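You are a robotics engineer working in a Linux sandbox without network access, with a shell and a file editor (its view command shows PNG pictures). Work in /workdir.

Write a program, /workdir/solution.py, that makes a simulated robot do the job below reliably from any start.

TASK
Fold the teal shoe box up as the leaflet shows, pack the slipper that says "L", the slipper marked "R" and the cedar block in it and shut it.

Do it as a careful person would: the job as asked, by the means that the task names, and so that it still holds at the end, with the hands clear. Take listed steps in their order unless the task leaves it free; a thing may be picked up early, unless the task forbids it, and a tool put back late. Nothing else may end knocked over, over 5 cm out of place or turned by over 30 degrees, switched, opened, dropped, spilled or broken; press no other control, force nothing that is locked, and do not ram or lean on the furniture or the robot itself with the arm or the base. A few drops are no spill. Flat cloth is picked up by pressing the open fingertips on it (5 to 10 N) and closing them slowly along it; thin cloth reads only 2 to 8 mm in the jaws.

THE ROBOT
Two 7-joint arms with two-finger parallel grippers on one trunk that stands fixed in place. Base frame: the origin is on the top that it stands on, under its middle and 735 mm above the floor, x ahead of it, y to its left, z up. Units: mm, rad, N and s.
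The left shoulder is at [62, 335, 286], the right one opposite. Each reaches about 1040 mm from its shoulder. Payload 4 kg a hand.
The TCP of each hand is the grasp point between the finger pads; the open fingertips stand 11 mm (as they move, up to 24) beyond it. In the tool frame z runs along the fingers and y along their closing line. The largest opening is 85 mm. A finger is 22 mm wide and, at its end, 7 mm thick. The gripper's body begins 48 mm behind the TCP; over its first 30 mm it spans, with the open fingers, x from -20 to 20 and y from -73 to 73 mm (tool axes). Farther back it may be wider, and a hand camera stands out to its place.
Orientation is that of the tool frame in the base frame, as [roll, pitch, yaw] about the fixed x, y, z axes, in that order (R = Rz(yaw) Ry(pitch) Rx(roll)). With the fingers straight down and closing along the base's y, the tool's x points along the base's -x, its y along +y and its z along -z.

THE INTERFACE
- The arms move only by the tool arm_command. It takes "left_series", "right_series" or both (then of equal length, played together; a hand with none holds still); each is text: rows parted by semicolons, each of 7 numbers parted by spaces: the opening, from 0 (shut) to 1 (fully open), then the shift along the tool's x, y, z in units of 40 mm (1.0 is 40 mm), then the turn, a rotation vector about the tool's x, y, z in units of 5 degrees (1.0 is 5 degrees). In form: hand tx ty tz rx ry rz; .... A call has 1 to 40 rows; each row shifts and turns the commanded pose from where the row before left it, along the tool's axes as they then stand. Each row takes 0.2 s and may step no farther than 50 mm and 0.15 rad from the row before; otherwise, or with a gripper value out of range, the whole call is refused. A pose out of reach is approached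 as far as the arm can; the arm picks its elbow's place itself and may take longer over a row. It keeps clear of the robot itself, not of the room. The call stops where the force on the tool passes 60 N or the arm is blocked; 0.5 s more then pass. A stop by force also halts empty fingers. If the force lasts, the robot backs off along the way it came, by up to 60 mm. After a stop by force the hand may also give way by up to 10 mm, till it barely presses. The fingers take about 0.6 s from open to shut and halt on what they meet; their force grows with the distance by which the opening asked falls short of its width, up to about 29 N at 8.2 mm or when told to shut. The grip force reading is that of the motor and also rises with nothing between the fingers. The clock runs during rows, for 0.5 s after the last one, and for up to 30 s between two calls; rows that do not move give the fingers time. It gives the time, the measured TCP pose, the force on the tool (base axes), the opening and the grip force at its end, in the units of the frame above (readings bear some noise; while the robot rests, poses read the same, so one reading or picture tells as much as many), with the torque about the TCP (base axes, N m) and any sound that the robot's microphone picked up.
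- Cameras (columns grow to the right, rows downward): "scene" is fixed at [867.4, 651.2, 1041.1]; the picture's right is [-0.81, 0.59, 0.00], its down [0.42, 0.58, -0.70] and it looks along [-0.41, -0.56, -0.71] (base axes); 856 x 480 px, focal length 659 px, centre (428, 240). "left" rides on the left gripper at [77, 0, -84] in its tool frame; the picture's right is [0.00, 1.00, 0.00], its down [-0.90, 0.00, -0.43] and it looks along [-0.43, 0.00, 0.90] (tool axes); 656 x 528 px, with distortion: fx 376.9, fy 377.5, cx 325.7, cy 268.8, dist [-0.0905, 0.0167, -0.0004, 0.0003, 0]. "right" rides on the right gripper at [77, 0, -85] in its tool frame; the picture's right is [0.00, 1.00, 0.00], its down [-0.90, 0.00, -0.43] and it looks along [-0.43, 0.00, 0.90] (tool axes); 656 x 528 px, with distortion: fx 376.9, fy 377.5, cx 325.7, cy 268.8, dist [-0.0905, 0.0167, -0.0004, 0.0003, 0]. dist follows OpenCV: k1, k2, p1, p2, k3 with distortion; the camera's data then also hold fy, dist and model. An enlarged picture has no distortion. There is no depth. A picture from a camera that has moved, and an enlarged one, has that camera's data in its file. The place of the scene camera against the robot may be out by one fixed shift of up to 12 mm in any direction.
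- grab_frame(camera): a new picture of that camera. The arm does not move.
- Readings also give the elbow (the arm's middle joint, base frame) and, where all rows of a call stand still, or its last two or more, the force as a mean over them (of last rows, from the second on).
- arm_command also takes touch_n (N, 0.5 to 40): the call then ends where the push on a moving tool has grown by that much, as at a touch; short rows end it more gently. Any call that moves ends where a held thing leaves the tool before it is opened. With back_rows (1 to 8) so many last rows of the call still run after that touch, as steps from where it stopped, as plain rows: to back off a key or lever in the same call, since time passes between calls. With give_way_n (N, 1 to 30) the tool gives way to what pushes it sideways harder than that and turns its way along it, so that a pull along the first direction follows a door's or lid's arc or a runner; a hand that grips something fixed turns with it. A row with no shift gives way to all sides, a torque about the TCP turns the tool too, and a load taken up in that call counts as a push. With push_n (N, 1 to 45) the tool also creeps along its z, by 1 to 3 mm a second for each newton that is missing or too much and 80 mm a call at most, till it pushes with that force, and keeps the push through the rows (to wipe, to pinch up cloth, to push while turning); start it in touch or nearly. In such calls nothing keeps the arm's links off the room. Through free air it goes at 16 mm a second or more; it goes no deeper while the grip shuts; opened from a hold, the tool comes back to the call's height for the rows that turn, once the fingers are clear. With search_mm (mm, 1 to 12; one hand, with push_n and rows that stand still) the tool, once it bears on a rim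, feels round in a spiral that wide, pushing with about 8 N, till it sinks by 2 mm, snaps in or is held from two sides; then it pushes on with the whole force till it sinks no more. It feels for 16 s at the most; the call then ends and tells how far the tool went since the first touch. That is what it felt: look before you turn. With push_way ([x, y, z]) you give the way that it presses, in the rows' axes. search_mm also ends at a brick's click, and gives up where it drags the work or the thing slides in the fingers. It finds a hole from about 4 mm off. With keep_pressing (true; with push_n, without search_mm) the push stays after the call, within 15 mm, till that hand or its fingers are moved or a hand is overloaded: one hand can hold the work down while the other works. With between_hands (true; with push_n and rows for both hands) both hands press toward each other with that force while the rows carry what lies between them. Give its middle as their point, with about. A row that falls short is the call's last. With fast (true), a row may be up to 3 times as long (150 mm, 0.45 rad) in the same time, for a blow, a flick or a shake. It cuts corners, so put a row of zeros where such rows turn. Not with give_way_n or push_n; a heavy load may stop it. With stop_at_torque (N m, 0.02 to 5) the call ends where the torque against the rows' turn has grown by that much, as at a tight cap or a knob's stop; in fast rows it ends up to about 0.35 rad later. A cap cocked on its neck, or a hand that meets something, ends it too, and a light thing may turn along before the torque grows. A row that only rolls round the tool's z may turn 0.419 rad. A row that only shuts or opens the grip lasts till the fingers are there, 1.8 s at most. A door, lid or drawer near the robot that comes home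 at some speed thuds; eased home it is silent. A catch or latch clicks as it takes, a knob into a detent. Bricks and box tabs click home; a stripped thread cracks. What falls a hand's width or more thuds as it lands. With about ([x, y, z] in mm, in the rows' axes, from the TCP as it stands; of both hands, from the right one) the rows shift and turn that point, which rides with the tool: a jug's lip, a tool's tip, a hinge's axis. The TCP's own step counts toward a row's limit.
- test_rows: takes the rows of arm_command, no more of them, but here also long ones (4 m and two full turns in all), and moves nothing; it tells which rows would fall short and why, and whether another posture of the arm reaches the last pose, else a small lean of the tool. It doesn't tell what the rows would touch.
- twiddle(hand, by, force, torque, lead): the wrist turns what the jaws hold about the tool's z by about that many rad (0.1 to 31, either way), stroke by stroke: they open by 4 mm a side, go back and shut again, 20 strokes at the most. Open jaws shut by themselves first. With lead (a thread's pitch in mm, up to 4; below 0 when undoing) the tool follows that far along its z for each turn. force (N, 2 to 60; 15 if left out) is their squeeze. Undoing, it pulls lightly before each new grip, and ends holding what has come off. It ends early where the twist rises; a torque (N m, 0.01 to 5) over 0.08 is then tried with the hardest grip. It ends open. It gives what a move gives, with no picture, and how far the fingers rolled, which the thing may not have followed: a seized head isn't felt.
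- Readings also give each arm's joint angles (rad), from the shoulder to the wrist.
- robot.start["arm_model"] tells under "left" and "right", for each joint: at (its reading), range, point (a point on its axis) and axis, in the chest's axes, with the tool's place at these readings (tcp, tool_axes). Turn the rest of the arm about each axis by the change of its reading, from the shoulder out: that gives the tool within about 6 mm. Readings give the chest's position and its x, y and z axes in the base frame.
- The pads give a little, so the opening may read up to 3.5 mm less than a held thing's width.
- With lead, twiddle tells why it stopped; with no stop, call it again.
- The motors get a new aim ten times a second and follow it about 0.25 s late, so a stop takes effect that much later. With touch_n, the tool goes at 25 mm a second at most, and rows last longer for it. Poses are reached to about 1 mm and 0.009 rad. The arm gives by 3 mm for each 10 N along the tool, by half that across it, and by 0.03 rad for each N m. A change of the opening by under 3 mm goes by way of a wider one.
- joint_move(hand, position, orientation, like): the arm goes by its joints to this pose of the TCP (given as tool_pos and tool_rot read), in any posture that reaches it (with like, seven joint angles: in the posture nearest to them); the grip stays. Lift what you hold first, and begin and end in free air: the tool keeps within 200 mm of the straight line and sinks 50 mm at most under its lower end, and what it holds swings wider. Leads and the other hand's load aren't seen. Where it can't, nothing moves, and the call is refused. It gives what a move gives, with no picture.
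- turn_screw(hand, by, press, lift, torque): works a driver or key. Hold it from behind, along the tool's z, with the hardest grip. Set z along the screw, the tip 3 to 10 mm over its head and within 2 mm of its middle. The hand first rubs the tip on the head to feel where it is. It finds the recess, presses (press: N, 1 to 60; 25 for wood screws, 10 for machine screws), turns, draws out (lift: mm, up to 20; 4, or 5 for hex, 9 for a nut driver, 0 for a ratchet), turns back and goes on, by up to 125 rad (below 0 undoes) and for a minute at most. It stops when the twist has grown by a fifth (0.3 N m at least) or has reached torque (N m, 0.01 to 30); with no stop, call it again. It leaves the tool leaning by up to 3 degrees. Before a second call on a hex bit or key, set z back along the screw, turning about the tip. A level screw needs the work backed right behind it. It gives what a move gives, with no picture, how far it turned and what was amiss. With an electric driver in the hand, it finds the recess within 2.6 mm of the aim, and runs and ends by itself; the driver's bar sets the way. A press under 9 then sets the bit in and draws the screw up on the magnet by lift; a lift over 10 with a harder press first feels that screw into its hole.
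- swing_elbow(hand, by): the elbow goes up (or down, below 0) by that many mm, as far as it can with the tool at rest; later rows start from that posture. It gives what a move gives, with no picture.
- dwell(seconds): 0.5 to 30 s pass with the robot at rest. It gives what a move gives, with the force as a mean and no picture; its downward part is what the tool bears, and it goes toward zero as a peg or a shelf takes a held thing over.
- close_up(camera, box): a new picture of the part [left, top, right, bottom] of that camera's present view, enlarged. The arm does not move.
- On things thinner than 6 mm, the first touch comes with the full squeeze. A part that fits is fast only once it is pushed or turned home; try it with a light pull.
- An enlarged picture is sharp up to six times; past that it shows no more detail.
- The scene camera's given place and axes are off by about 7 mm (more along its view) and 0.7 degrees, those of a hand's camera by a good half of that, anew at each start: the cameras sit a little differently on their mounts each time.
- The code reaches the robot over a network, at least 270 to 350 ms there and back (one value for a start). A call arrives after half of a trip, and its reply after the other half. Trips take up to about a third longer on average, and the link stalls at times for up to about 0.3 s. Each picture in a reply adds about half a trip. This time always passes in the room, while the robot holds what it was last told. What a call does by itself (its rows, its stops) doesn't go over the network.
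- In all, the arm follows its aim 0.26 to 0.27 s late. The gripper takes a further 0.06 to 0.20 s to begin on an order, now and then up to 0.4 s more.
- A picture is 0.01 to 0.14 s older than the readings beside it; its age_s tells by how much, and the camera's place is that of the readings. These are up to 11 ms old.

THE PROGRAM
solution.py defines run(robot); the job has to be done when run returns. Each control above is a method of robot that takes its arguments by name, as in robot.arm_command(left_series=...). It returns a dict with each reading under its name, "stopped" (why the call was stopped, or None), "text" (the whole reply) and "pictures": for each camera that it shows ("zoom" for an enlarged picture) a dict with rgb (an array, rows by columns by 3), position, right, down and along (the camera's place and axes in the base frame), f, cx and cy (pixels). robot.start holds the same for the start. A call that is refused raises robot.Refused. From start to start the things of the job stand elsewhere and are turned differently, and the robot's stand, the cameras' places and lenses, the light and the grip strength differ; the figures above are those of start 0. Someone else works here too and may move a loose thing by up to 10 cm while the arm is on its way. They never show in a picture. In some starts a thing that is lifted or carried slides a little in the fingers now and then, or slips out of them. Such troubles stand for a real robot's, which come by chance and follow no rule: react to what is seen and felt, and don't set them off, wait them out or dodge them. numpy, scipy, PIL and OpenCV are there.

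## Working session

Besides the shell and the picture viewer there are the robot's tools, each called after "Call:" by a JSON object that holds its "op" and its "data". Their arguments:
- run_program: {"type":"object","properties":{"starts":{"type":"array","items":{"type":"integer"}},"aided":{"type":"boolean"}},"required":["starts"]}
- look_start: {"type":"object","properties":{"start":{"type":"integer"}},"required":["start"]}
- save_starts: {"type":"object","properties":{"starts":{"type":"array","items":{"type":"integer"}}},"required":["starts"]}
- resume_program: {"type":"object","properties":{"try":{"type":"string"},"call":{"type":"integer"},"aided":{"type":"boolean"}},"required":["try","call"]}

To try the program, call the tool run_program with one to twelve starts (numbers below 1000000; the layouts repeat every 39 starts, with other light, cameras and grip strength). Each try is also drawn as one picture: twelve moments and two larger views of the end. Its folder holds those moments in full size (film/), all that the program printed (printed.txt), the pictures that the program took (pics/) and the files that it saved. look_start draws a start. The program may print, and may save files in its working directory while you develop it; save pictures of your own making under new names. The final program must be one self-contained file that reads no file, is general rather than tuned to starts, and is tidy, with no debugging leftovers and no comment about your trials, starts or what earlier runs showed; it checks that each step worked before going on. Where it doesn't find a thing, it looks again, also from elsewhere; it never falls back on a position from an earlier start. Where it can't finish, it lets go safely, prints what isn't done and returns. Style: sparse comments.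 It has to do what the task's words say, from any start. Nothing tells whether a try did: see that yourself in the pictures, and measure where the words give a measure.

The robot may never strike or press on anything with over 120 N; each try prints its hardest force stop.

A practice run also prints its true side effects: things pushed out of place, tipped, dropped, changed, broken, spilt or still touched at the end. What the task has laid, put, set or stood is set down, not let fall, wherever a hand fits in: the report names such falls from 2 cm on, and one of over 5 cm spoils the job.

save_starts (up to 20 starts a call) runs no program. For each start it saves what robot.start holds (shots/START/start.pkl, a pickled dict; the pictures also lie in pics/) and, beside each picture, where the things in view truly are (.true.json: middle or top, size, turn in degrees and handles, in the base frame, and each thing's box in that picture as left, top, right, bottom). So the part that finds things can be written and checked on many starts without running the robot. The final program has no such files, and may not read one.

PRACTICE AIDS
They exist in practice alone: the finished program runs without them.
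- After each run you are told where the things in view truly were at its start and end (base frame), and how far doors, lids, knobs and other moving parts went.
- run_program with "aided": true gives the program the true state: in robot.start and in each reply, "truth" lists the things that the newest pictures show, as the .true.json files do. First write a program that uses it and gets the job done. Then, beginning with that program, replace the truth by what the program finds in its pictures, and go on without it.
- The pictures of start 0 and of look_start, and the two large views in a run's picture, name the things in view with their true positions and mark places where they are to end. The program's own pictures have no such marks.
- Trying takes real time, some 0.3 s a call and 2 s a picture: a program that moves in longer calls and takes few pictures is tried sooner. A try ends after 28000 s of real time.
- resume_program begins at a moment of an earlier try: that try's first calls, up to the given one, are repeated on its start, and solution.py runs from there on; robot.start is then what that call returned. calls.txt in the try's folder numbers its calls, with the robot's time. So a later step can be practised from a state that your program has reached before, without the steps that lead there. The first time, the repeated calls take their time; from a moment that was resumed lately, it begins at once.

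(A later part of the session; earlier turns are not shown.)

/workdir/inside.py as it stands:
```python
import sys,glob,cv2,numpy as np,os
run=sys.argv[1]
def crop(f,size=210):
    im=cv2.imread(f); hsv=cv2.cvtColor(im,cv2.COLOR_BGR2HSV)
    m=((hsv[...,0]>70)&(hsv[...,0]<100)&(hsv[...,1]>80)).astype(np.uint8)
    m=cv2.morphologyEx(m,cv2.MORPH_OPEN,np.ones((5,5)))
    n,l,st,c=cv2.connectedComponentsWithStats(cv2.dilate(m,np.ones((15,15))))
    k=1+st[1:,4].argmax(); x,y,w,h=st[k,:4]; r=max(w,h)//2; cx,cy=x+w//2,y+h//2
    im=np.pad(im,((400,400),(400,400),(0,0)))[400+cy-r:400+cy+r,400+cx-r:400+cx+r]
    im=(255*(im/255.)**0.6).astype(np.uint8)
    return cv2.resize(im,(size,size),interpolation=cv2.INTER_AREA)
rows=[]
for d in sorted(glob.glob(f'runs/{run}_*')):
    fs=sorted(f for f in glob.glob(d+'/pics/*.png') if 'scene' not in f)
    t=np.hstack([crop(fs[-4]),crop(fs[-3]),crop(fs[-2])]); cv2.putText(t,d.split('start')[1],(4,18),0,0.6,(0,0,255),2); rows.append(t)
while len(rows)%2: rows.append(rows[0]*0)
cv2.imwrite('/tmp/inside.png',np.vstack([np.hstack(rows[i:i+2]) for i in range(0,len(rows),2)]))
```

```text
truly, at the end (base frame, mm): teal shoe box right wall top middle [349.0, -14.0, 74.0], turned to 94.7 degrees (shut 90.0, open 0.0); teal shoe box left wall top middle [366.0, -224.0, 74.0], turned to 94.7 degrees (shut 90.0, open 0.0); teal shoe box right lid wing middle [346.0, -22.0, 44.0], turned to 89.1 degrees (shut 90.0, open 0.0); teal shoe box left lid wing middle [361.0, -217.0, 44.0], turned to 89.1 degrees (shut 90.0, open 0.0); teal shoe box right front ear middle [390.0, -11.0, 37.0], turned to 89.6 degrees (shut 90.0, open 0.0); teal shoe box left front ear middle [406.0, -221.0, 37.0], turned to 89.6 degrees (shut 90.0, open 0.0); teal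 shoe box right outer wall middle [349.0, -11.0, 38.0], turned to 89.6 degrees (shut 90.0, open 0.0); teal shoe box left outer wall middle [366.0, -228.0, 38.0], turned to 89.6 degrees (shut 90.0, open 0.0); teal shoe box right inner wall middle [350.0, -18.0, 38.0], turned to 84.8 degrees (shut 90.0, open 0.0); teal shoe box left inner wall middle [365.0, -220.0, 38.0], turned to 84.7 degrees (shut 90.0, open 0.0); teal shoe box lid middle [353.0, -120.0, 72.0], turned to 94.3 degrees (shut 90.0, open 0.0); teal shoe box front wall middle [432.0, -113.0, 38.0], turned to 89.2 degrees (shut 90.0, open 0.0); teal shoe box tuck flap middle [426.0, -114.0, 37.0], turned to 85.0 degrees (shut 90.0, open 0.0); teal shoe box back wall middle [282.0, -125.0, 38.0], turned to 87.5 degrees (shut 90.0, open 0.0); white work board middle [329.0, 248.0, 4.0], turned 2.0 degrees
truly, parts that move: teal shoe box right front ear turns from 90 (shut) to 0 (open) degrees: -0 at the start, -78.8 to 167.4 on the way, 89.6 at the end; teal shoe box front wall turns from 90 (shut) to 0 (open) degrees: 0 at the start, 0 to 162.2 on the way, 89.2 at the end; teal shoe box right outer wall turns from 90 (shut) to 0 (open) degrees: 0 at the start, 0 to 90.3 on the way, 89.6 at the end; teal shoe box right wall top turns from 90 (shut) to 0 (open) degrees: 0 at the start, 0 to 155.8 on the way, 94.7 at the end; teal shoe box right inner wall turns from 90 (shut) to 0 (open) degrees: 0 at the start, 0 to 99.6 on the way, 84.8 at the end; teal shoe box left front ear turns from 90 (shut) to 0 (open) degrees: -0 at the start, -78.8 to 167.6 on the way, 89.6 at the end; teal shoe box right back ear turns from 90 (shut) to 0 (open) degrees: 0 at the start, 0 to 169.9 on the way, 89.6 at the end;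 teal shoe box back wall turns from 90 (shut) to 0 (open) degrees: -0 at the start, -0.4 to 91.8 on the way, 87.5 at the end
cedar block: it is not between the fingers
The box is folded, packed and shut.

start 6325: the program ran to its end; ended at 903 s after 396 calls; force stops 0; side effects: none; picture: runs/078_start6325/film.png
truly, at the start (base frame, mm): teal shoe box middle [371.0, -261.0, 2.0], turned 97.0 degrees; slipper middle [265.0, 204.0, 25.0], turned 31.0 degrees; teal shoe box inside top [367.0, -261.0, 3.0], turned 97.0 degrees; slipper middle [312.0, 123.0, 25.0], turned 28.0 degrees; cedar block middle [405.0, 231.0, 17.0], turned -56.0 degrees; teal shoe box front wall middle [481.0, -247.0, 2.0], turned to 0.0 degrees (shut 90.0, open 0.0); teal shoe box right front ear middle [463.0, -110.0, 2.0], turned to -0.0 degrees (shut 90.0, open 0.0); teal shoe box left front ear middle [496.0, -385.0, 2.0], turned to -0.0 degrees (shut 90.0, open 0.0); teal shoe box right outer wall middle [353.0, -117.0, 2.0], turned to 0.0 degrees (shut 90.0, open 0.0); teal shoe box left outer wall middle [389.0, -405.0, 2.0], turned to 0.0 degrees (shut 90.0, open 0.0); white work board middle [327.0, 186.0, 4.0], turned -60.0 degrees; teal shoe box right wall top middle [349.0, -77.0, 2.0], turned to 0.0 degrees (shut 90.0, open 0.0); teal shoe box left wall top middle [394.0, -444.0, 2.0], turned to 0.0 degrees (shut 90.0, open 0.0); teal shoe box back wall middle [261.0, -274.0, 2.0], turned to -0.0 degrees (shut 90.0, open 0.0); teal shoe box right inner wall middle [344.0, -38.0, 2.0], turned to 0.0 degrees (shut 90.0, open 0.0); teal shoe box left inner wall middle [398.0, -483.0, 2.0], turned to 0.0 degrees (shut 90.0, open 0.0)
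truly, at the end (base frame, mm): teal shoe box middle [330.0, -138.0, 2.0], turned 102.0 degrees; teal shoe box left wall top middle [352.0, -240.0, 74.0], turned to 94.8 degrees (shut 90.0, open 0.0); teal shoe box right wall top middle [308.0, -35.0, 74.0], turned to 94.4 degrees (shut 90.0, open 0.0); teal shoe box left lid wing middle [344.0, -234.0, 44.0], turned to 89.1 degrees (shut 90.0, open 0.0); teal shoe box left outer wall middle [353.0, -244.0, 38.0], turned to 89.6 degrees (shut 90.0, open 0.0); teal shoe box left front ear middle [392.0, -232.0, 38.0], turned to 89.6 degrees (shut 90.0, open 0.0); teal shoe box right front ear middle [348.0, -26.0, 38.0], turned to 89.6 degrees (shut 90.0, open 0.0); teal shoe box left inner wall middle [351.0, -237.0, 38.0], turned to 84.7 degrees (shut 90.0, open 0.0); teal shoe box right lid wing middle [304.0, -44.0, 44.0], turned to 89.0 degrees (shut 90.0, open 0.0); teal shoe box right outer wall middle [307.0, -31.0, 38.0], turned to 89.6 degrees (shut 90.0, open 0.0); teal shoe box lid middle [323.0, -139.0, 72.0], turned to 96.0 degrees (shut 90.0, open 0.0); teal shoe box right inner wall middle [309.0, -38.0, 38.0], turned to 85.2 degrees (shut 90.0, open 0.0); teal shoe box front wall middle [403.0, -122.0, 38.0], turned to 88.7 degrees (shut 90.0, open 0.0); teal shoe box tuck flap middle [397.0, -123.0, 37.0], turned to 83.1 degrees (shut 90.0, open 0.0); teal shoe box back wall middle [255.0, -154.0, 38.0], turned to 85.8 degrees (shut 90.0, open 0.0); white work board middle [327.0, 186.0, 4.0], turned -60.0 degrees
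truly, parts that move: teal shoe box front wall turns from 90 (shut) to 0 (open) degrees: 0 at the start, 0 to 162.1 on the way, 88.7 at the end; teal shoe box right front ear turns from 90 (shut) to 0 (open) degrees: -0 at the start, -78.8 to 166.4 on the way, 89.6 at the end; teal shoe box left front ear turns from 90 (shut) to 0 (open) degrees: -0 at the start, -78.8 to 165 on the way, 89.6 at the end; teal shoe box right outer wall turns from 90 (shut) to 0 (open) degrees: 0 at the start, 0 to 90.3 on the way, 89.6 at the end; teal shoe box left outer wall turns from 90 (shut) to 0 (open) degrees: 0 at the start, 0 to 90.3 on the way, 89.6 at the end; teal shoe box right wall top turns from 90 (shut) to 0 (open) degrees: 0 at the start, 0 to 153.8 on the way, 94.4 at the end; teal shoe box left wall top turns from 90 (shut) to 0 (open) degrees: 0 at the start, 0 to 156.2 on the way, 94.8 at the end; teal shoe box back wall turns from 90 (shut) to 0 (open) degrees: -0 at the start, -0.2 to 91.8 on the way, 85.8 at the end
cedar block: it is not between the fingers
cedar block: it is not between the fingers
shutting the lid: the left hand cannot get to its place
The box is folded, packed and shut.

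start 7451: the program ran to its end; ended at 867 s after 371 calls; force stops 0; side effects: none; picture: runs/078_start7451/film.png
truly, at the start (base frame, mm): teal shoe box middle [270.0, 136.0, 2.0], turned 84.0 degrees; slipper middle [215.0, 577.0, 25.0], turned -160.0 degrees; teal shoe box inside top [266.0, 136.0, 3.0], turned 84.0 degrees; slipper middle [184.0, 666.0, 25.0], turned -163.0 degrees; cedar block middle [72.0, 577.0, 17.0], turned 113.0 degrees; teal shoe box left front ear middle [365.0, -13.0, 2.0], turned to -0.0 degrees (shut 90.0, open 0.0); teal shoe box front wall middle [380.0, 124.0, 2.0], turned to 0.0 degrees (shut 90.0, open 0.0); teal shoe box left outer wall middle [255.0, -9.0, 2.0], turned to 0.0 degrees (shut 90.0, open 0.0); teal shoe box left wall top middle [251.0, -48.0, 2.0], turned to 0.0 degrees (shut 90.0, open 0.0); teal shoe box left inner wall middle [247.0, -87.0, 2.0], turned to 0.0 degrees (shut 90.0, open 0.0); teal shoe box right inner wall middle [293.0, 359.0, 2.0], turned to 0.0 degrees (shut 90.0, open 0.0); teal shoe box left back ear middle [147.0, 9.0, 2.0], turned to 0.0 degrees (shut 90.0, open 0.0); teal shoe box right front ear middle [393.0, 263.0, 2.0], turned to -0.0 degrees (shut 90.0, open 0.0); teal shoe box back wall middle [160.0, 147.0, 2.0], turned to -0.0 degrees (shut 90.0, open 0.0); teal shoe box right wall top middle [289.0, 320.0, 2.0], turned to 0.0 degrees (shut 90.0, open 0.0); teal shoe box right outer wall middle [285.0, 280.0, 2.0], turned to 0.0 degrees (shut 90.0, open 0.0)
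truly, at the end (base frame, mm): teal shoe box right wall top middle [322.0, 42.0, 74.0], turned to 94.7 degrees (shut 90.0, open 0.0); teal shoe box right lid wing middle [319.0, 34.0, 44.0], turned to 89.1 degrees (shut 90.0, open 0.0); teal shoe box right outer wall middle [321.0, 45.0, 38.0], turned to 89.6 degrees (shut 90.0, open 0.0); teal shoe box right inner wall middle [322.0, 38.0, 38.0], turned to 84.8 degrees (shut 90.0, open 0.0); teal shoe box left wall top middle [341.0, -168.0, 74.0], turned to 94.8 degrees (shut 90.0, open 0.0); teal shoe box lid middle [327.0, -63.0, 72.0], turned to 94.0 degrees (shut 90.0, open 0.0); teal shoe box front wall middle [405.0, -56.0, 38.0], turned to 89.6 degrees (shut 90.0, open 0.0); teal shoe box tuck flap middle [400.0, -57.0, 37.0], turned to 85.3 degrees (shut 90.0, open 0.0); teal shoe box left lid wing middle [337.0, -160.0, 44.0], turned to 89.2 degrees (shut 90.0, open 0.0); teal shoe box left inner wall middle [341.0, -164.0, 38.0], turned to 84.7 degrees (shut 90.0, open 0.0); teal shoe box left outer wall middle [341.0, -171.0, 38.0], turned to 89.6 degrees (shut 90.0, open 0.0); teal shoe box left front ear middle [381.0, -164.0, 37.0], turned to 89.6 degrees (shut 90.0, open 0.0); teal shoe box back wall middle [256.0, -70.0, 38.0], turned to 87.8 degrees (shut 90.0, open 0.0)
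truly, parts that move: teal shoe box left front ear turns from 90 (shut) to 0 (open) degrees: -0 at the start, -78.8 to 167.5 on the way, 89.6 at the end; teal shoe box front wall turns from 90 (shut) to 0 (open) degrees: 0 at the start, 0 to 162.4 on the way, 89.6 at the end; teal shoe box left outer wall turns from 90 (shut) to 0 (open) degrees: 0 at the start, 0 to 90.3 on the way, 89.6 at the end; teal shoe box left wall top turns from 90 (shut) to 0 (open) degrees: 0 at the start, 0 to 155.5 on the way, 94.8 at the end; teal shoe box left inner wall turns from 90 (shut) to 0 (open) degrees: 0 at the start, 0 to 99.9 on the way, 84.7 at the end; teal shoe box right inner wall turns from 90 (shut) to 0 (open) degrees: 0 at the start, 0 to 107.6 on the way, 84.8 at the end; teal shoe box left back ear turns from 90 (shut) to 0 (open) degrees: 0 at the start, 0 to 170.2 on the way, 89.6 at the end; teal shoe box right front ear turns from 90 (shut) to 0 (open) degrees: -0 at the start, -78.8 to 167.6 on the way, 89.6 at the end
cedar block: it slipped out of the fingers
The box is folded, packed and shut.

start 8583: the program ran to its end; ended at 741 s after 320 calls; force stops 0; side effects: none; picture: runs/078_start8583/film.png
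truly, at the start (base frame, mm): teal shoe box middle [355.0, -311.0, 2.0], turned 89.0 degrees; slipper middle [284.0, 202.0, 25.0], turned 93.0 degrees; teal shoe box inside top [351.0, -311.0, 3.0], turned 89.0 degrees; slipper middle [378.0, 205.0, 25.0], turned 90.0 degrees; cedar block middle [326.0, 338.0, 17.0], turned 6.0 degrees; teal shoe box front wall middle [465.0, -313.0, 2.0], turned to 0.0 degrees (shut 90.0, open 0.0); teal shoe box right front ear middle [466.0, -174.0, 2.0], turned to -0.0 degrees (shut 90.0, open 0.0); teal shoe box right outer wall middle [357.0, -166.0, 2.0], turned to 0.0 degrees (shut 90.0, open 0.0); teal shoe box left front ear middle [462.0, -451.0, 2.0], turned to -0.0 degrees (shut 90.0, open 0.0); white work board middle [329.0, 248.0, 4.0], turned 2.0 degrees; teal shoe box right wall top middle [358.0, -126.0, 2.0], turned to 0.0 degrees (shut 90.0, open 0.0); teal shoe box left outer wall middle [352.0, -456.0, 2.0], turned to 0.0 degrees (shut 90.0, open 0.0); teal shoe box back wall middle [244.0, -309.0, 2.0], turned to -0.0 degrees (shut 90.0, open 0.0); teal shoe box right inner wall middle [359.0, -87.0, 2.0], turned to 0.0 degrees (shut 90.0, open 0.0); teal shoe box left wall top middle [352.0, -496.0, 2.0], turned to 0.0 degrees (shut 90.0, open 0.0); teal shoe box right back ear middle [248.0, -170.0, 2.0], turned to 0.0 degrees (shut 90.0, open 0.0)
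truly, at the end (base frame, mm): teal shoe box left wall top middle [367.0, -225.0, 74.0], turned to 94.8 degrees (shut 90.0, open 0.0); teal shoe box right wall top middle [349.0, -15.0, 74.0], turned to 94.7 degrees (shut 90.0, open 0.0); teal shoe box left lid wing middle [363.0, -218.0, 44.0], turned to 88.8 degrees (shut 90.0, open 0.0); teal shoe box right lid wing middle [347.0, -23.0, 44.0], turned to 88.6 degrees (shut 90.0, open 0.0); teal shoe box left front ear middle [407.0, -222.0, 37.0], turned to 89.6 degrees (shut 90.0, open 0.0); teal shoe box right front ear middle [389.0, -12.0, 37.0], turned to 89.6 degrees (shut 90.0, open 0.0); teal shoe box left outer wall middle [367.0, -228.0, 38.0], turned to 89.7 degrees (shut 90.0, open 0.0); teal shoe box right outer wall middle [349.0, -12.0, 38.0], turned to 89.7 degrees (shut 90.0, open 0.0); teal shoe box left inner wall middle [366.0, -222.0, 38.0], turned to 85.1 degrees (shut 90.0, open 0.0); teal shoe box right inner wall middle [349.0, -19.0, 38.0], turned to 85.3 degrees (shut 90.0, open 0.0); teal shoe box lid middle [354.0, -121.0, 72.0], turned to 93.2 degrees (shut 90.0, open 0.0); teal shoe box front wall middle [432.0, -114.0, 38.0], turned to 89.4 degrees (shut 90.0, open 0.0); teal shoe box tuck flap middle [427.0, -114.0, 37.0], turned to 86.2 degrees (shut 90.0, open 0.0); teal shoe box back wall middle [283.0, -127.0, 38.0], turned to 88.6 degrees (shut 90.0, open 0.0); white work board middle [329.0, 248.0, 4.0], turned 2.0 degrees
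truly, parts that move: teal shoe box front wall turns from 90 (shut) to 0 (open) degrees: 0 at the start, 0 to 162 on the way, 89.4 at the end; teal shoe box right front ear turns from 90 (shut) to 0 (open) degrees: -0 at the start, -78.8 to 167.5 on the way, 89.6 at the end; teal shoe box right outer wall turns from 90 (shut) to 0 (open) degrees: 0 at the start, 0 to 90.3 on the way, 89.7 at the end; teal shoe box left front ear turns from 90 (shut) to 0 (open) degrees: -0 at the start, -78.8 to 167.7 on the way, 89.6 at the end; teal shoe box right wall top turns from 90 (shut) to 0 (open) degrees: 0 at the start, 0 to 156 on the way, 94.7 at the end; teal shoe box left outer wall turns from 90 (shut) to 0 (open) degrees: 0 at the start, 0 to 90.2 on the way, 89.7 at the end; teal shoe box back wall turns from 90 (shut) to 0 (open) degrees: -0 at the start, -0.3 to 91.8 on the way, 88.6 at the end; teal shoe box right inner wall turns from 90 (shut) to 0 (open) degrees: 0 at the start, 0 to 101.8 on the way, 85.3 at the end
The box is folded, packed and shut.

start 9717: the program ran to its end; ended at 800 s after 345 calls; force stops 0; side effects: none; picture: runs/078_start9717/film.png
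truly, at the start (base frame, mm): teal shoe box middle [340.0, 126.0, 2.0], turned 91.0 degrees; slipper middle [228.0, 494.0, 25.0], turned 135.0 degrees; teal shoe box inside top [336.0, 126.0, 3.0], turned 91.0 degrees; slipper middle [295.0, 559.0, 25.0], turned 132.0 degrees; cedar block middle [168.0, 624.0, 17.0], turned 48.0 degrees; teal shoe box left outer wall middle [343.0, -19.0, 2.0], turned to 0.0 degrees (shut 90.0, open 0.0); teal shoe box left front ear middle [452.0, -10.0, 2.0], turned to -0.0 degrees (shut 90.0, open 0.0); teal shoe box left wall top middle [344.0, -59.0, 2.0], turned to 0.0 degrees (shut 90.0, open 0.0); teal shoe box front wall middle [450.0, 129.0, 2.0], turned to 0.0 degrees (shut 90.0, open 0.0); teal shoe box left inner wall middle [345.0, -98.0, 2.0], turned to 0.0 degrees (shut 90.0, open 0.0); teal shoe box left back ear middle [234.0, -15.0, 2.0], turned to 0.0 degrees (shut 90.0, open 0.0); teal shoe box back wall middle [229.0, 123.0, 2.0], turned to -0.0 degrees (shut 90.0, open 0.0); teal shoe box right outer wall middle [336.0, 271.0, 2.0], turned to 0.0 degrees (shut 90.0, open 0.0); teal shoe box right front ear middle [446.0, 267.0, 2.0], turned to 0.0 degrees (shut 90.0, open 0.0); white work board middle [230.0, 559.0, 4.0], turned 44.0 degrees; teal shoe box left lid wing middle [122.0, -4.0, 2.0], turned to 0.0 degrees (shut 90.0, open 0.0)
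truly, at the end (base frame, mm): teal shoe box right wall top middle [326.0, 44.0, 74.0], turned to 94.7 degrees (shut 90.0, open 0.0); teal shoe box right lid wing middle [324.0, 36.0, 44.0], turned to 89.0 degrees (shut 90.0, open 0.0); teal shoe box right outer wall middle [325.0, 47.0, 38.0], turned to 89.7 degrees (shut 90.0, open 0.0); teal shoe box right inner wall middle [326.0, 40.0, 38.0], turned to 84.9 degrees (shut 90.0, open 0.0); teal shoe box lid middle [332.0, -61.0, 72.0], turned to 92.9 degrees (shut 90.0, open 0.0); teal shoe box left wall top middle [345.0, -166.0, 74.0], turned to 94.8 degrees (shut 90.0, open 0.0); teal shoe box front wall middle [409.0, -54.0, 38.0], turned to 89.6 degrees (shut 90.0, open 0.0); teal shoe box tuck flap middle [405.0, -55.0, 37.0], turned to 86.6 degrees (shut 90.0, open 0.0); teal shoe box left lid wing middle [342.0, -159.0, 44.0], turned to 88.3 degrees (shut 90.0, open 0.0); teal shoe box left inner wall middle [345.0, -162.0, 38.0], turned to 85.4 degrees (shut 90.0, open 0.0); teal shoe box left outer wall middle [345.0, -169.0, 38.0], turned to 89.7 degrees (shut 90.0, open 0.0); teal shoe box left front ear middle [385.0, -162.0, 37.0], turned to 89.6 degrees (shut 90.0, open 0.0); teal shoe box back wall middle [261.0, -68.0, 38.0], turned to 88.9 degrees (shut 90.0, open 0.0)
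truly, parts that move: teal shoe box left outer wall turns from 90 (shut) to 0 (open) degrees: 0 at the start, 0 to 90.3 on the way, 89.7 at the end; teal shoe box left front ear turns from 90 (shut) to 0 (open) degrees: -0 at the start, -78.8 to 168 on the way, 89.6 at the end; teal shoe box left wall top turns from 90 (shut) to 0 (open) degrees: 0 at the start, 0 to 152.4 on the way, 94.8 at the end; teal shoe box front wall turns from 90 (shut) to 0 (open) degrees: 0 at the start, 0 to 162.1 on the way, 89.6 at the end; teal shoe box left inner wall turns from 90 (shut) to 0 (open) degrees: 0 at the start, 0 to 110.5 on the way, 85.4 at the end; teal shoe box left back ear turns from 90 (shut) to 0 (open) degrees: 0 at the start, 0 to 169.6 on the way, 89.6 at the end; teal shoe box back wall turns from 90 (shut) to 0 (open) degrees: -0 at the start, -0.2 to 91.8 on the way, 88.9 at the end; teal shoe box right outer wall turns from 90 (shut) to 0 (open) degrees: 0 at the start, 0 to 90.3 on the way, 89.7 at the end
The box is folded, packed and shut.

start 20864: the program ran to its end; ended at 812 s after 356 calls; force stops 0; side effects: none; picture: runs/078_start20864/film.png
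truly, at the start (base frame, mm): teal shoe box middle [231.0, 127.0, 2.0], turned 70.0 degrees; slipper middle [189.0, 602.0, 25.0], turned -16.0 degrees; teal shoe box inside top [227.0, 128.0, 3.0], turned 70.0 degrees; slipper middle [162.0, 513.0, 25.0], turned -19.0 degrees; cedar block middle [304.0, 517.0, 17.0], turned -103.0 degrees; teal shoe box front wall middle [335.0, 89.0, 2.0], turned to 0.0 degrees (shut 90.0, open 0.0); teal shoe box right front ear middle [381.0, 220.0, 2.0], turned to -0.0 degrees (shut 90.0, open 0.0); teal shoe box left front ear middle [287.0, -41.0, 2.0], turned to -0.0 degrees (shut 90.0, open 0.0); white work board middle [218.0, 544.0, 4.0], turned -107.0 degrees; teal shoe box right outer wall middle [280.0, 263.0, 2.0], turned to 0.0 degrees (shut 90.0, open 0.0); teal shoe box right wall top middle [294.0, 300.0, 2.0], turned to 0.0 degrees (shut 90.0, open 0.0); teal shoe box left outer wall middle [182.0, -10.0, 2.0], turned to 0.0 degrees (shut 90.0, open 0.0); teal shoe box right inner wall middle [307.0, 337.0, 2.0], turned to 0.0 degrees (shut 90.0, open 0.0); teal shoe box left wall top middle [169.0, -47.0, 2.0], turned to 0.0 degrees (shut 90.0, open 0.0); teal shoe box back wall middle [127.0, 164.0, 2.0], turned to -0.0 degrees (shut 90.0, open 0.0); teal shoe box left inner wall middle [155.0, -84.0, 2.0], turned to 0.0 degrees (shut 90.0, open 0.0)
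truly, at the end (base frame, mm): teal shoe box right wall top middle [305.0, 59.0, 74.0], turned to 94.7 degrees (shut 90.0, open 0.0); teal shoe box right lid wing middle [304.0, 51.0, 44.0], turned to 88.9 degrees (shut 90.0, open 0.0); teal shoe box right front ear middle [345.0, 66.0, 37.0], turned to 89.6 degrees (shut 90.0, open 0.0); teal shoe box right outer wall middle [305.0, 62.0, 38.0], turned to 89.7 degrees (shut 90.0, open 0.0); teal shoe box right inner wall middle [306.0, 55.0, 38.0], turned to 85.0 degrees (shut 90.0, open 0.0); teal shoe box lid middle [320.0, -45.0, 72.0], turned to 93.4 degrees (shut 90.0, open 0.0); teal shoe box left wall top middle [342.0, -148.0, 74.0], turned to 94.8 degrees (shut 90.0, open 0.0); teal shoe box front wall middle [397.0, -32.0, 38.0], turned to 89.0 degrees (shut 90.0, open 0.0); teal shoe box left lid wing middle [337.0, -141.0, 44.0], turned to 88.7 degrees (shut 90.0, open 0.0); teal shoe box tuck flap middle [392.0, -33.0, 37.0], turned to 86.0 degrees (shut 90.0, open 0.0); teal shoe box left inner wall middle [341.0, -145.0, 38.0], turned to 85.1 degrees (shut 90.0, open 0.0); teal shoe box left outer wall middle [342.0, -152.0, 38.0], turned to 89.7 degrees (shut 90.0, open 0.0); teal shoe box left front ear middle [382.0, -141.0, 37.0], turned to 89.6 degrees (shut 90.0, open 0.0); teal shoe box back wall middle [250.0, -58.0, 38.0], turned to 88.4 degrees (shut 90.0, open 0.0)
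truly, parts that move: teal shoe box front wall turns from 90 (shut) to 0 (open) degrees: 0 at the start, 0 to 162.2 on the way, 89 at the end; teal shoe box right front ear turns from 90 (shut) to 0 (open) degrees: -0 at the start, -78.8 to 167.6 on the way, 89.6 at the end; teal shoe box left front ear turns from 90 (shut) to 0 (open) degrees: -0 at the start, -78.8 to 167.7 on the way, 89.6 at the end; teal shoe box right outer wall turns from 90 (shut) to 0 (open) degrees: 0 at the start, 0 to 90.3 on the way, 89.7 at the end; teal shoe box right wall top turns from 90 (shut) to 0 (open) degrees: 0 at the start, 0 to 155.4 on the way, 94.7 at the end; teal shoe box left outer wall turns from 90 (shut) to 0 (open) degrees: 0 at the start, 0 to 90.1 on the way, 89.7 at the end; teal shoe box right inner wall turns from 90 (shut) to 0 (open) degrees: 0 at the start, 0 to 105.8 on the way, 85 at the end; teal shoe box left wall top turns from 90 (shut) to 0 (open) degrees: 0 at the start, 0 to 155.3 on the way, 94.8 at the end
The box is folded, packed and shut.

start 31997: the program ran to its end; ended at 977 s after 421 calls; force stops 0; side effects: none; picture: runs/078_start31997/film.png
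truly, at the start (base frame, mm): teal shoe box middle [198.0, 70.0, 2.0], turned 101.0 degrees; slipper middle [126.0, 545.0, 25.0], turned 67.0 degrees; teal shoe box inside top [194.0, 69.0, 3.0], turned 101.0 degrees; slipper middle [211.0, 507.0, 25.0], turned 64.0 degrees; cedar block middle [223.0, 649.0, 17.0], turned -20.0 degrees; teal shoe box front wall middle [306.0, 91.0, 2.0], turned to 0.0 degrees (shut 90.0, open 0.0); teal shoe box left front ear middle [332.0, -45.0, 2.0], turned to -0.0 degrees (shut 90.0, open 0.0); teal shoe box right front ear middle [278.0, 227.0, 2.0], turned to -0.0 degrees (shut 90.0, open 0.0); white work board middle [187.0, 567.0, 4.0], turned -24.0 degrees; teal shoe box left outer wall middle [226.0, -72.0, 2.0], turned to 0.0 degrees (shut 90.0, open 0.0); teal shoe box left wall top middle [234.0, -111.0, 2.0], turned to 0.0 degrees (shut 90.0, open 0.0); teal shoe box right outer wall middle [170.0, 212.0, 2.0], turned to 0.0 degrees (shut 90.0, open 0.0); teal shoe box left inner wall middle [241.0, -150.0, 2.0], turned to 0.0 degrees (shut 90.0, open 0.0); teal shoe box right wall top middle [162.0, 251.0, 2.0], turned to 0.0 degrees (shut 90.0, open 0.0); teal shoe box right inner wall middle [154.0, 290.0, 2.0], turned to 0.0 degrees (shut 90.0, open 0.0); teal shoe box back wall middle [89.0, 48.0, 2.0], turned to -0.0 degrees (shut 90.0, open 0.0)
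truly, at the end (base frame, mm): teal shoe box right wall top middle [254.0, 68.0, 74.0], turned to 94.7 degrees (shut 90.0, open 0.0); teal shoe box right lid wing middle [254.0, 60.0, 44.0], turned to 89.1 degrees (shut 90.0, open 0.0); teal shoe box right outer wall middle [253.0, 72.0, 38.0], turned to 89.7 degrees (shut 90.0, open 0.0); teal shoe box right inner wall middle [255.0, 65.0, 38.0], turned to 84.8 degrees (shut 90.0, open 0.0); teal shoe box left wall top middle [306.0, -135.0, 74.0], turned to 94.8 degrees (shut 90.0, open 0.0); teal shoe box lid middle [277.0, -34.0, 72.0], turned to 92.9 degrees (shut 90.0, open 0.0); teal shoe box front wall middle [352.0, -15.0, 38.0], turned to 89.9 degrees (shut 90.0, open 0.0); teal shoe box left lid wing middle [302.0, -129.0, 44.0], turned to 88.7 degrees (shut 90.0, open 0.0); teal shoe box tuck flap middle [348.0, -16.0, 37.0], turned to 86.6 degrees (shut 90.0, open 0.0); teal shoe box left inner wall middle [305.0, -132.0, 38.0], turned to 85.1 degrees (shut 90.0, open 0.0); teal shoe box left outer wall middle [307.0, -139.0, 38.0], turned to 89.7 degrees (shut 90.0, open 0.0); teal shoe box left front ear middle [345.0, -125.0, 37.0], turned to 89.6 degrees (shut 90.0, open 0.0); teal shoe box back wall middle [208.0, -52.0, 38.0], turned to 88.9 degrees (shut 90.0, open 0.0)
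truly, parts that move: teal shoe box front wall turns from 90 (shut) to 0 (open) degrees: 0 at the start, 0 to 162.6 on the way, 89.9 at the end; teal shoe box left front ear turns from 90 (shut) to 0 (open) degrees: -0 at the start, -78.8 to 167.6 on the way, 89.6 at the end; teal shoe box right front ear turns from 90 (shut) to 0 (open) degrees: -0 at the start, -78.8 to 167.9 on the way, 89.6 at the end; teal shoe box left outer wall turns from 90 (shut) to 0 (open) degrees: 0 at the start, 0 to 90.2 on the way, 89.7 at the end; teal shoe box left wall top turns from 90 (shut) to 0 (open) degrees: 0 at the start, 0 to 155.7 on the way, 94.8 at the end; teal shoe box right outer wall turns from 90 (shut) to 0 (open) degrees: 0 at the start, 0 to 90.3 on the way, 89.7 at the end; teal shoe box left inner wall turns from 90 (shut) to 0 (open) degrees: 0 at the start, 0 to 102.1 on the way, 85.1 at the end; teal shoe box right wall top turns from 90 (shut) to 0 (open) degrees: 0 at the start, 0 to 155.9 on the way, 94.7 at the end
cedar block: left hand out of reach, approached as far as the arm can: row 25 (row 25: joint 1 at its end (1 is at the shoulder); short by 9.0 mm and 0.0 rad)
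The box is folded, packed and shut.
```

```bash
cd /workdir && python3 inside.py 078; cp solution.py old/final_077.py; rm -rf old/src8; cp -r src old/src8; cmp solution.py runs/078_start227/solution.py && cmp solution.py runs/077_start209/solution.py && echo same
```

```text
same
```

View /tmp/inside.png

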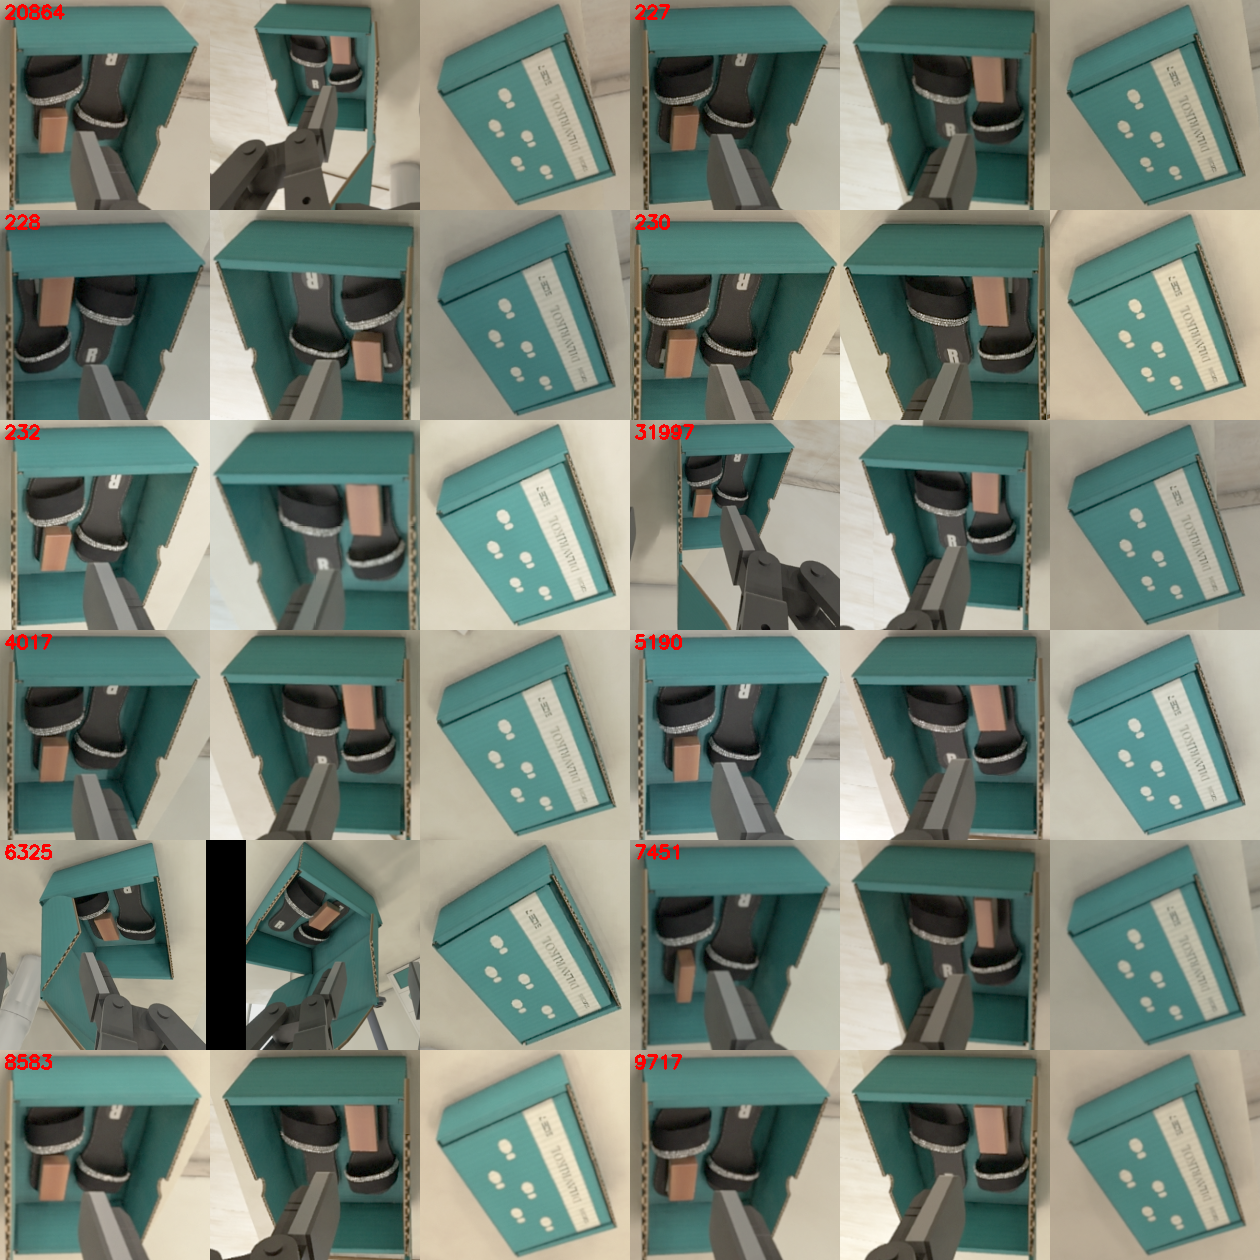

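View /workdir/runs/078_start6325/film.png

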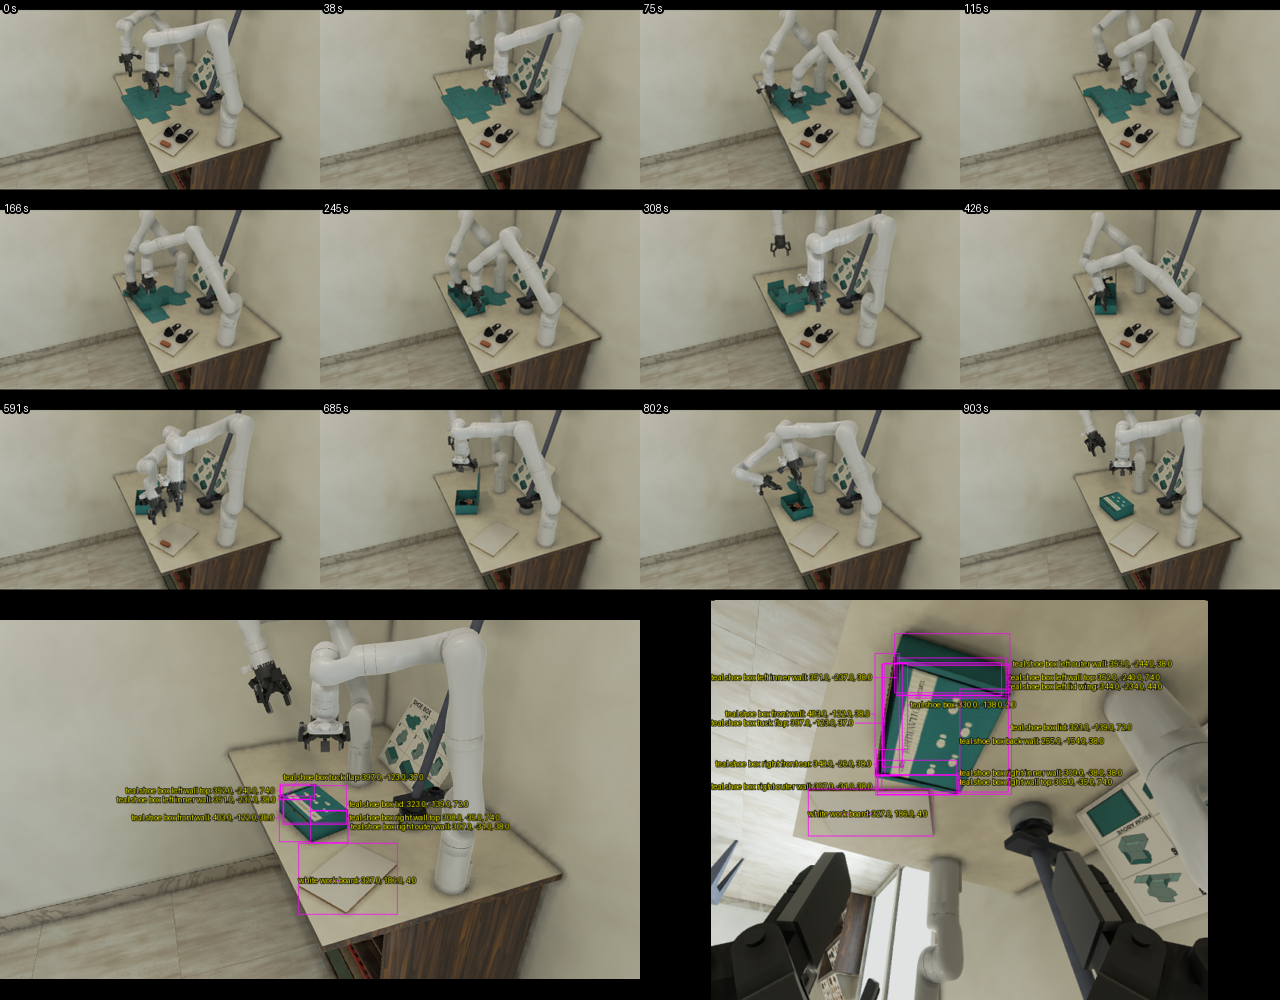

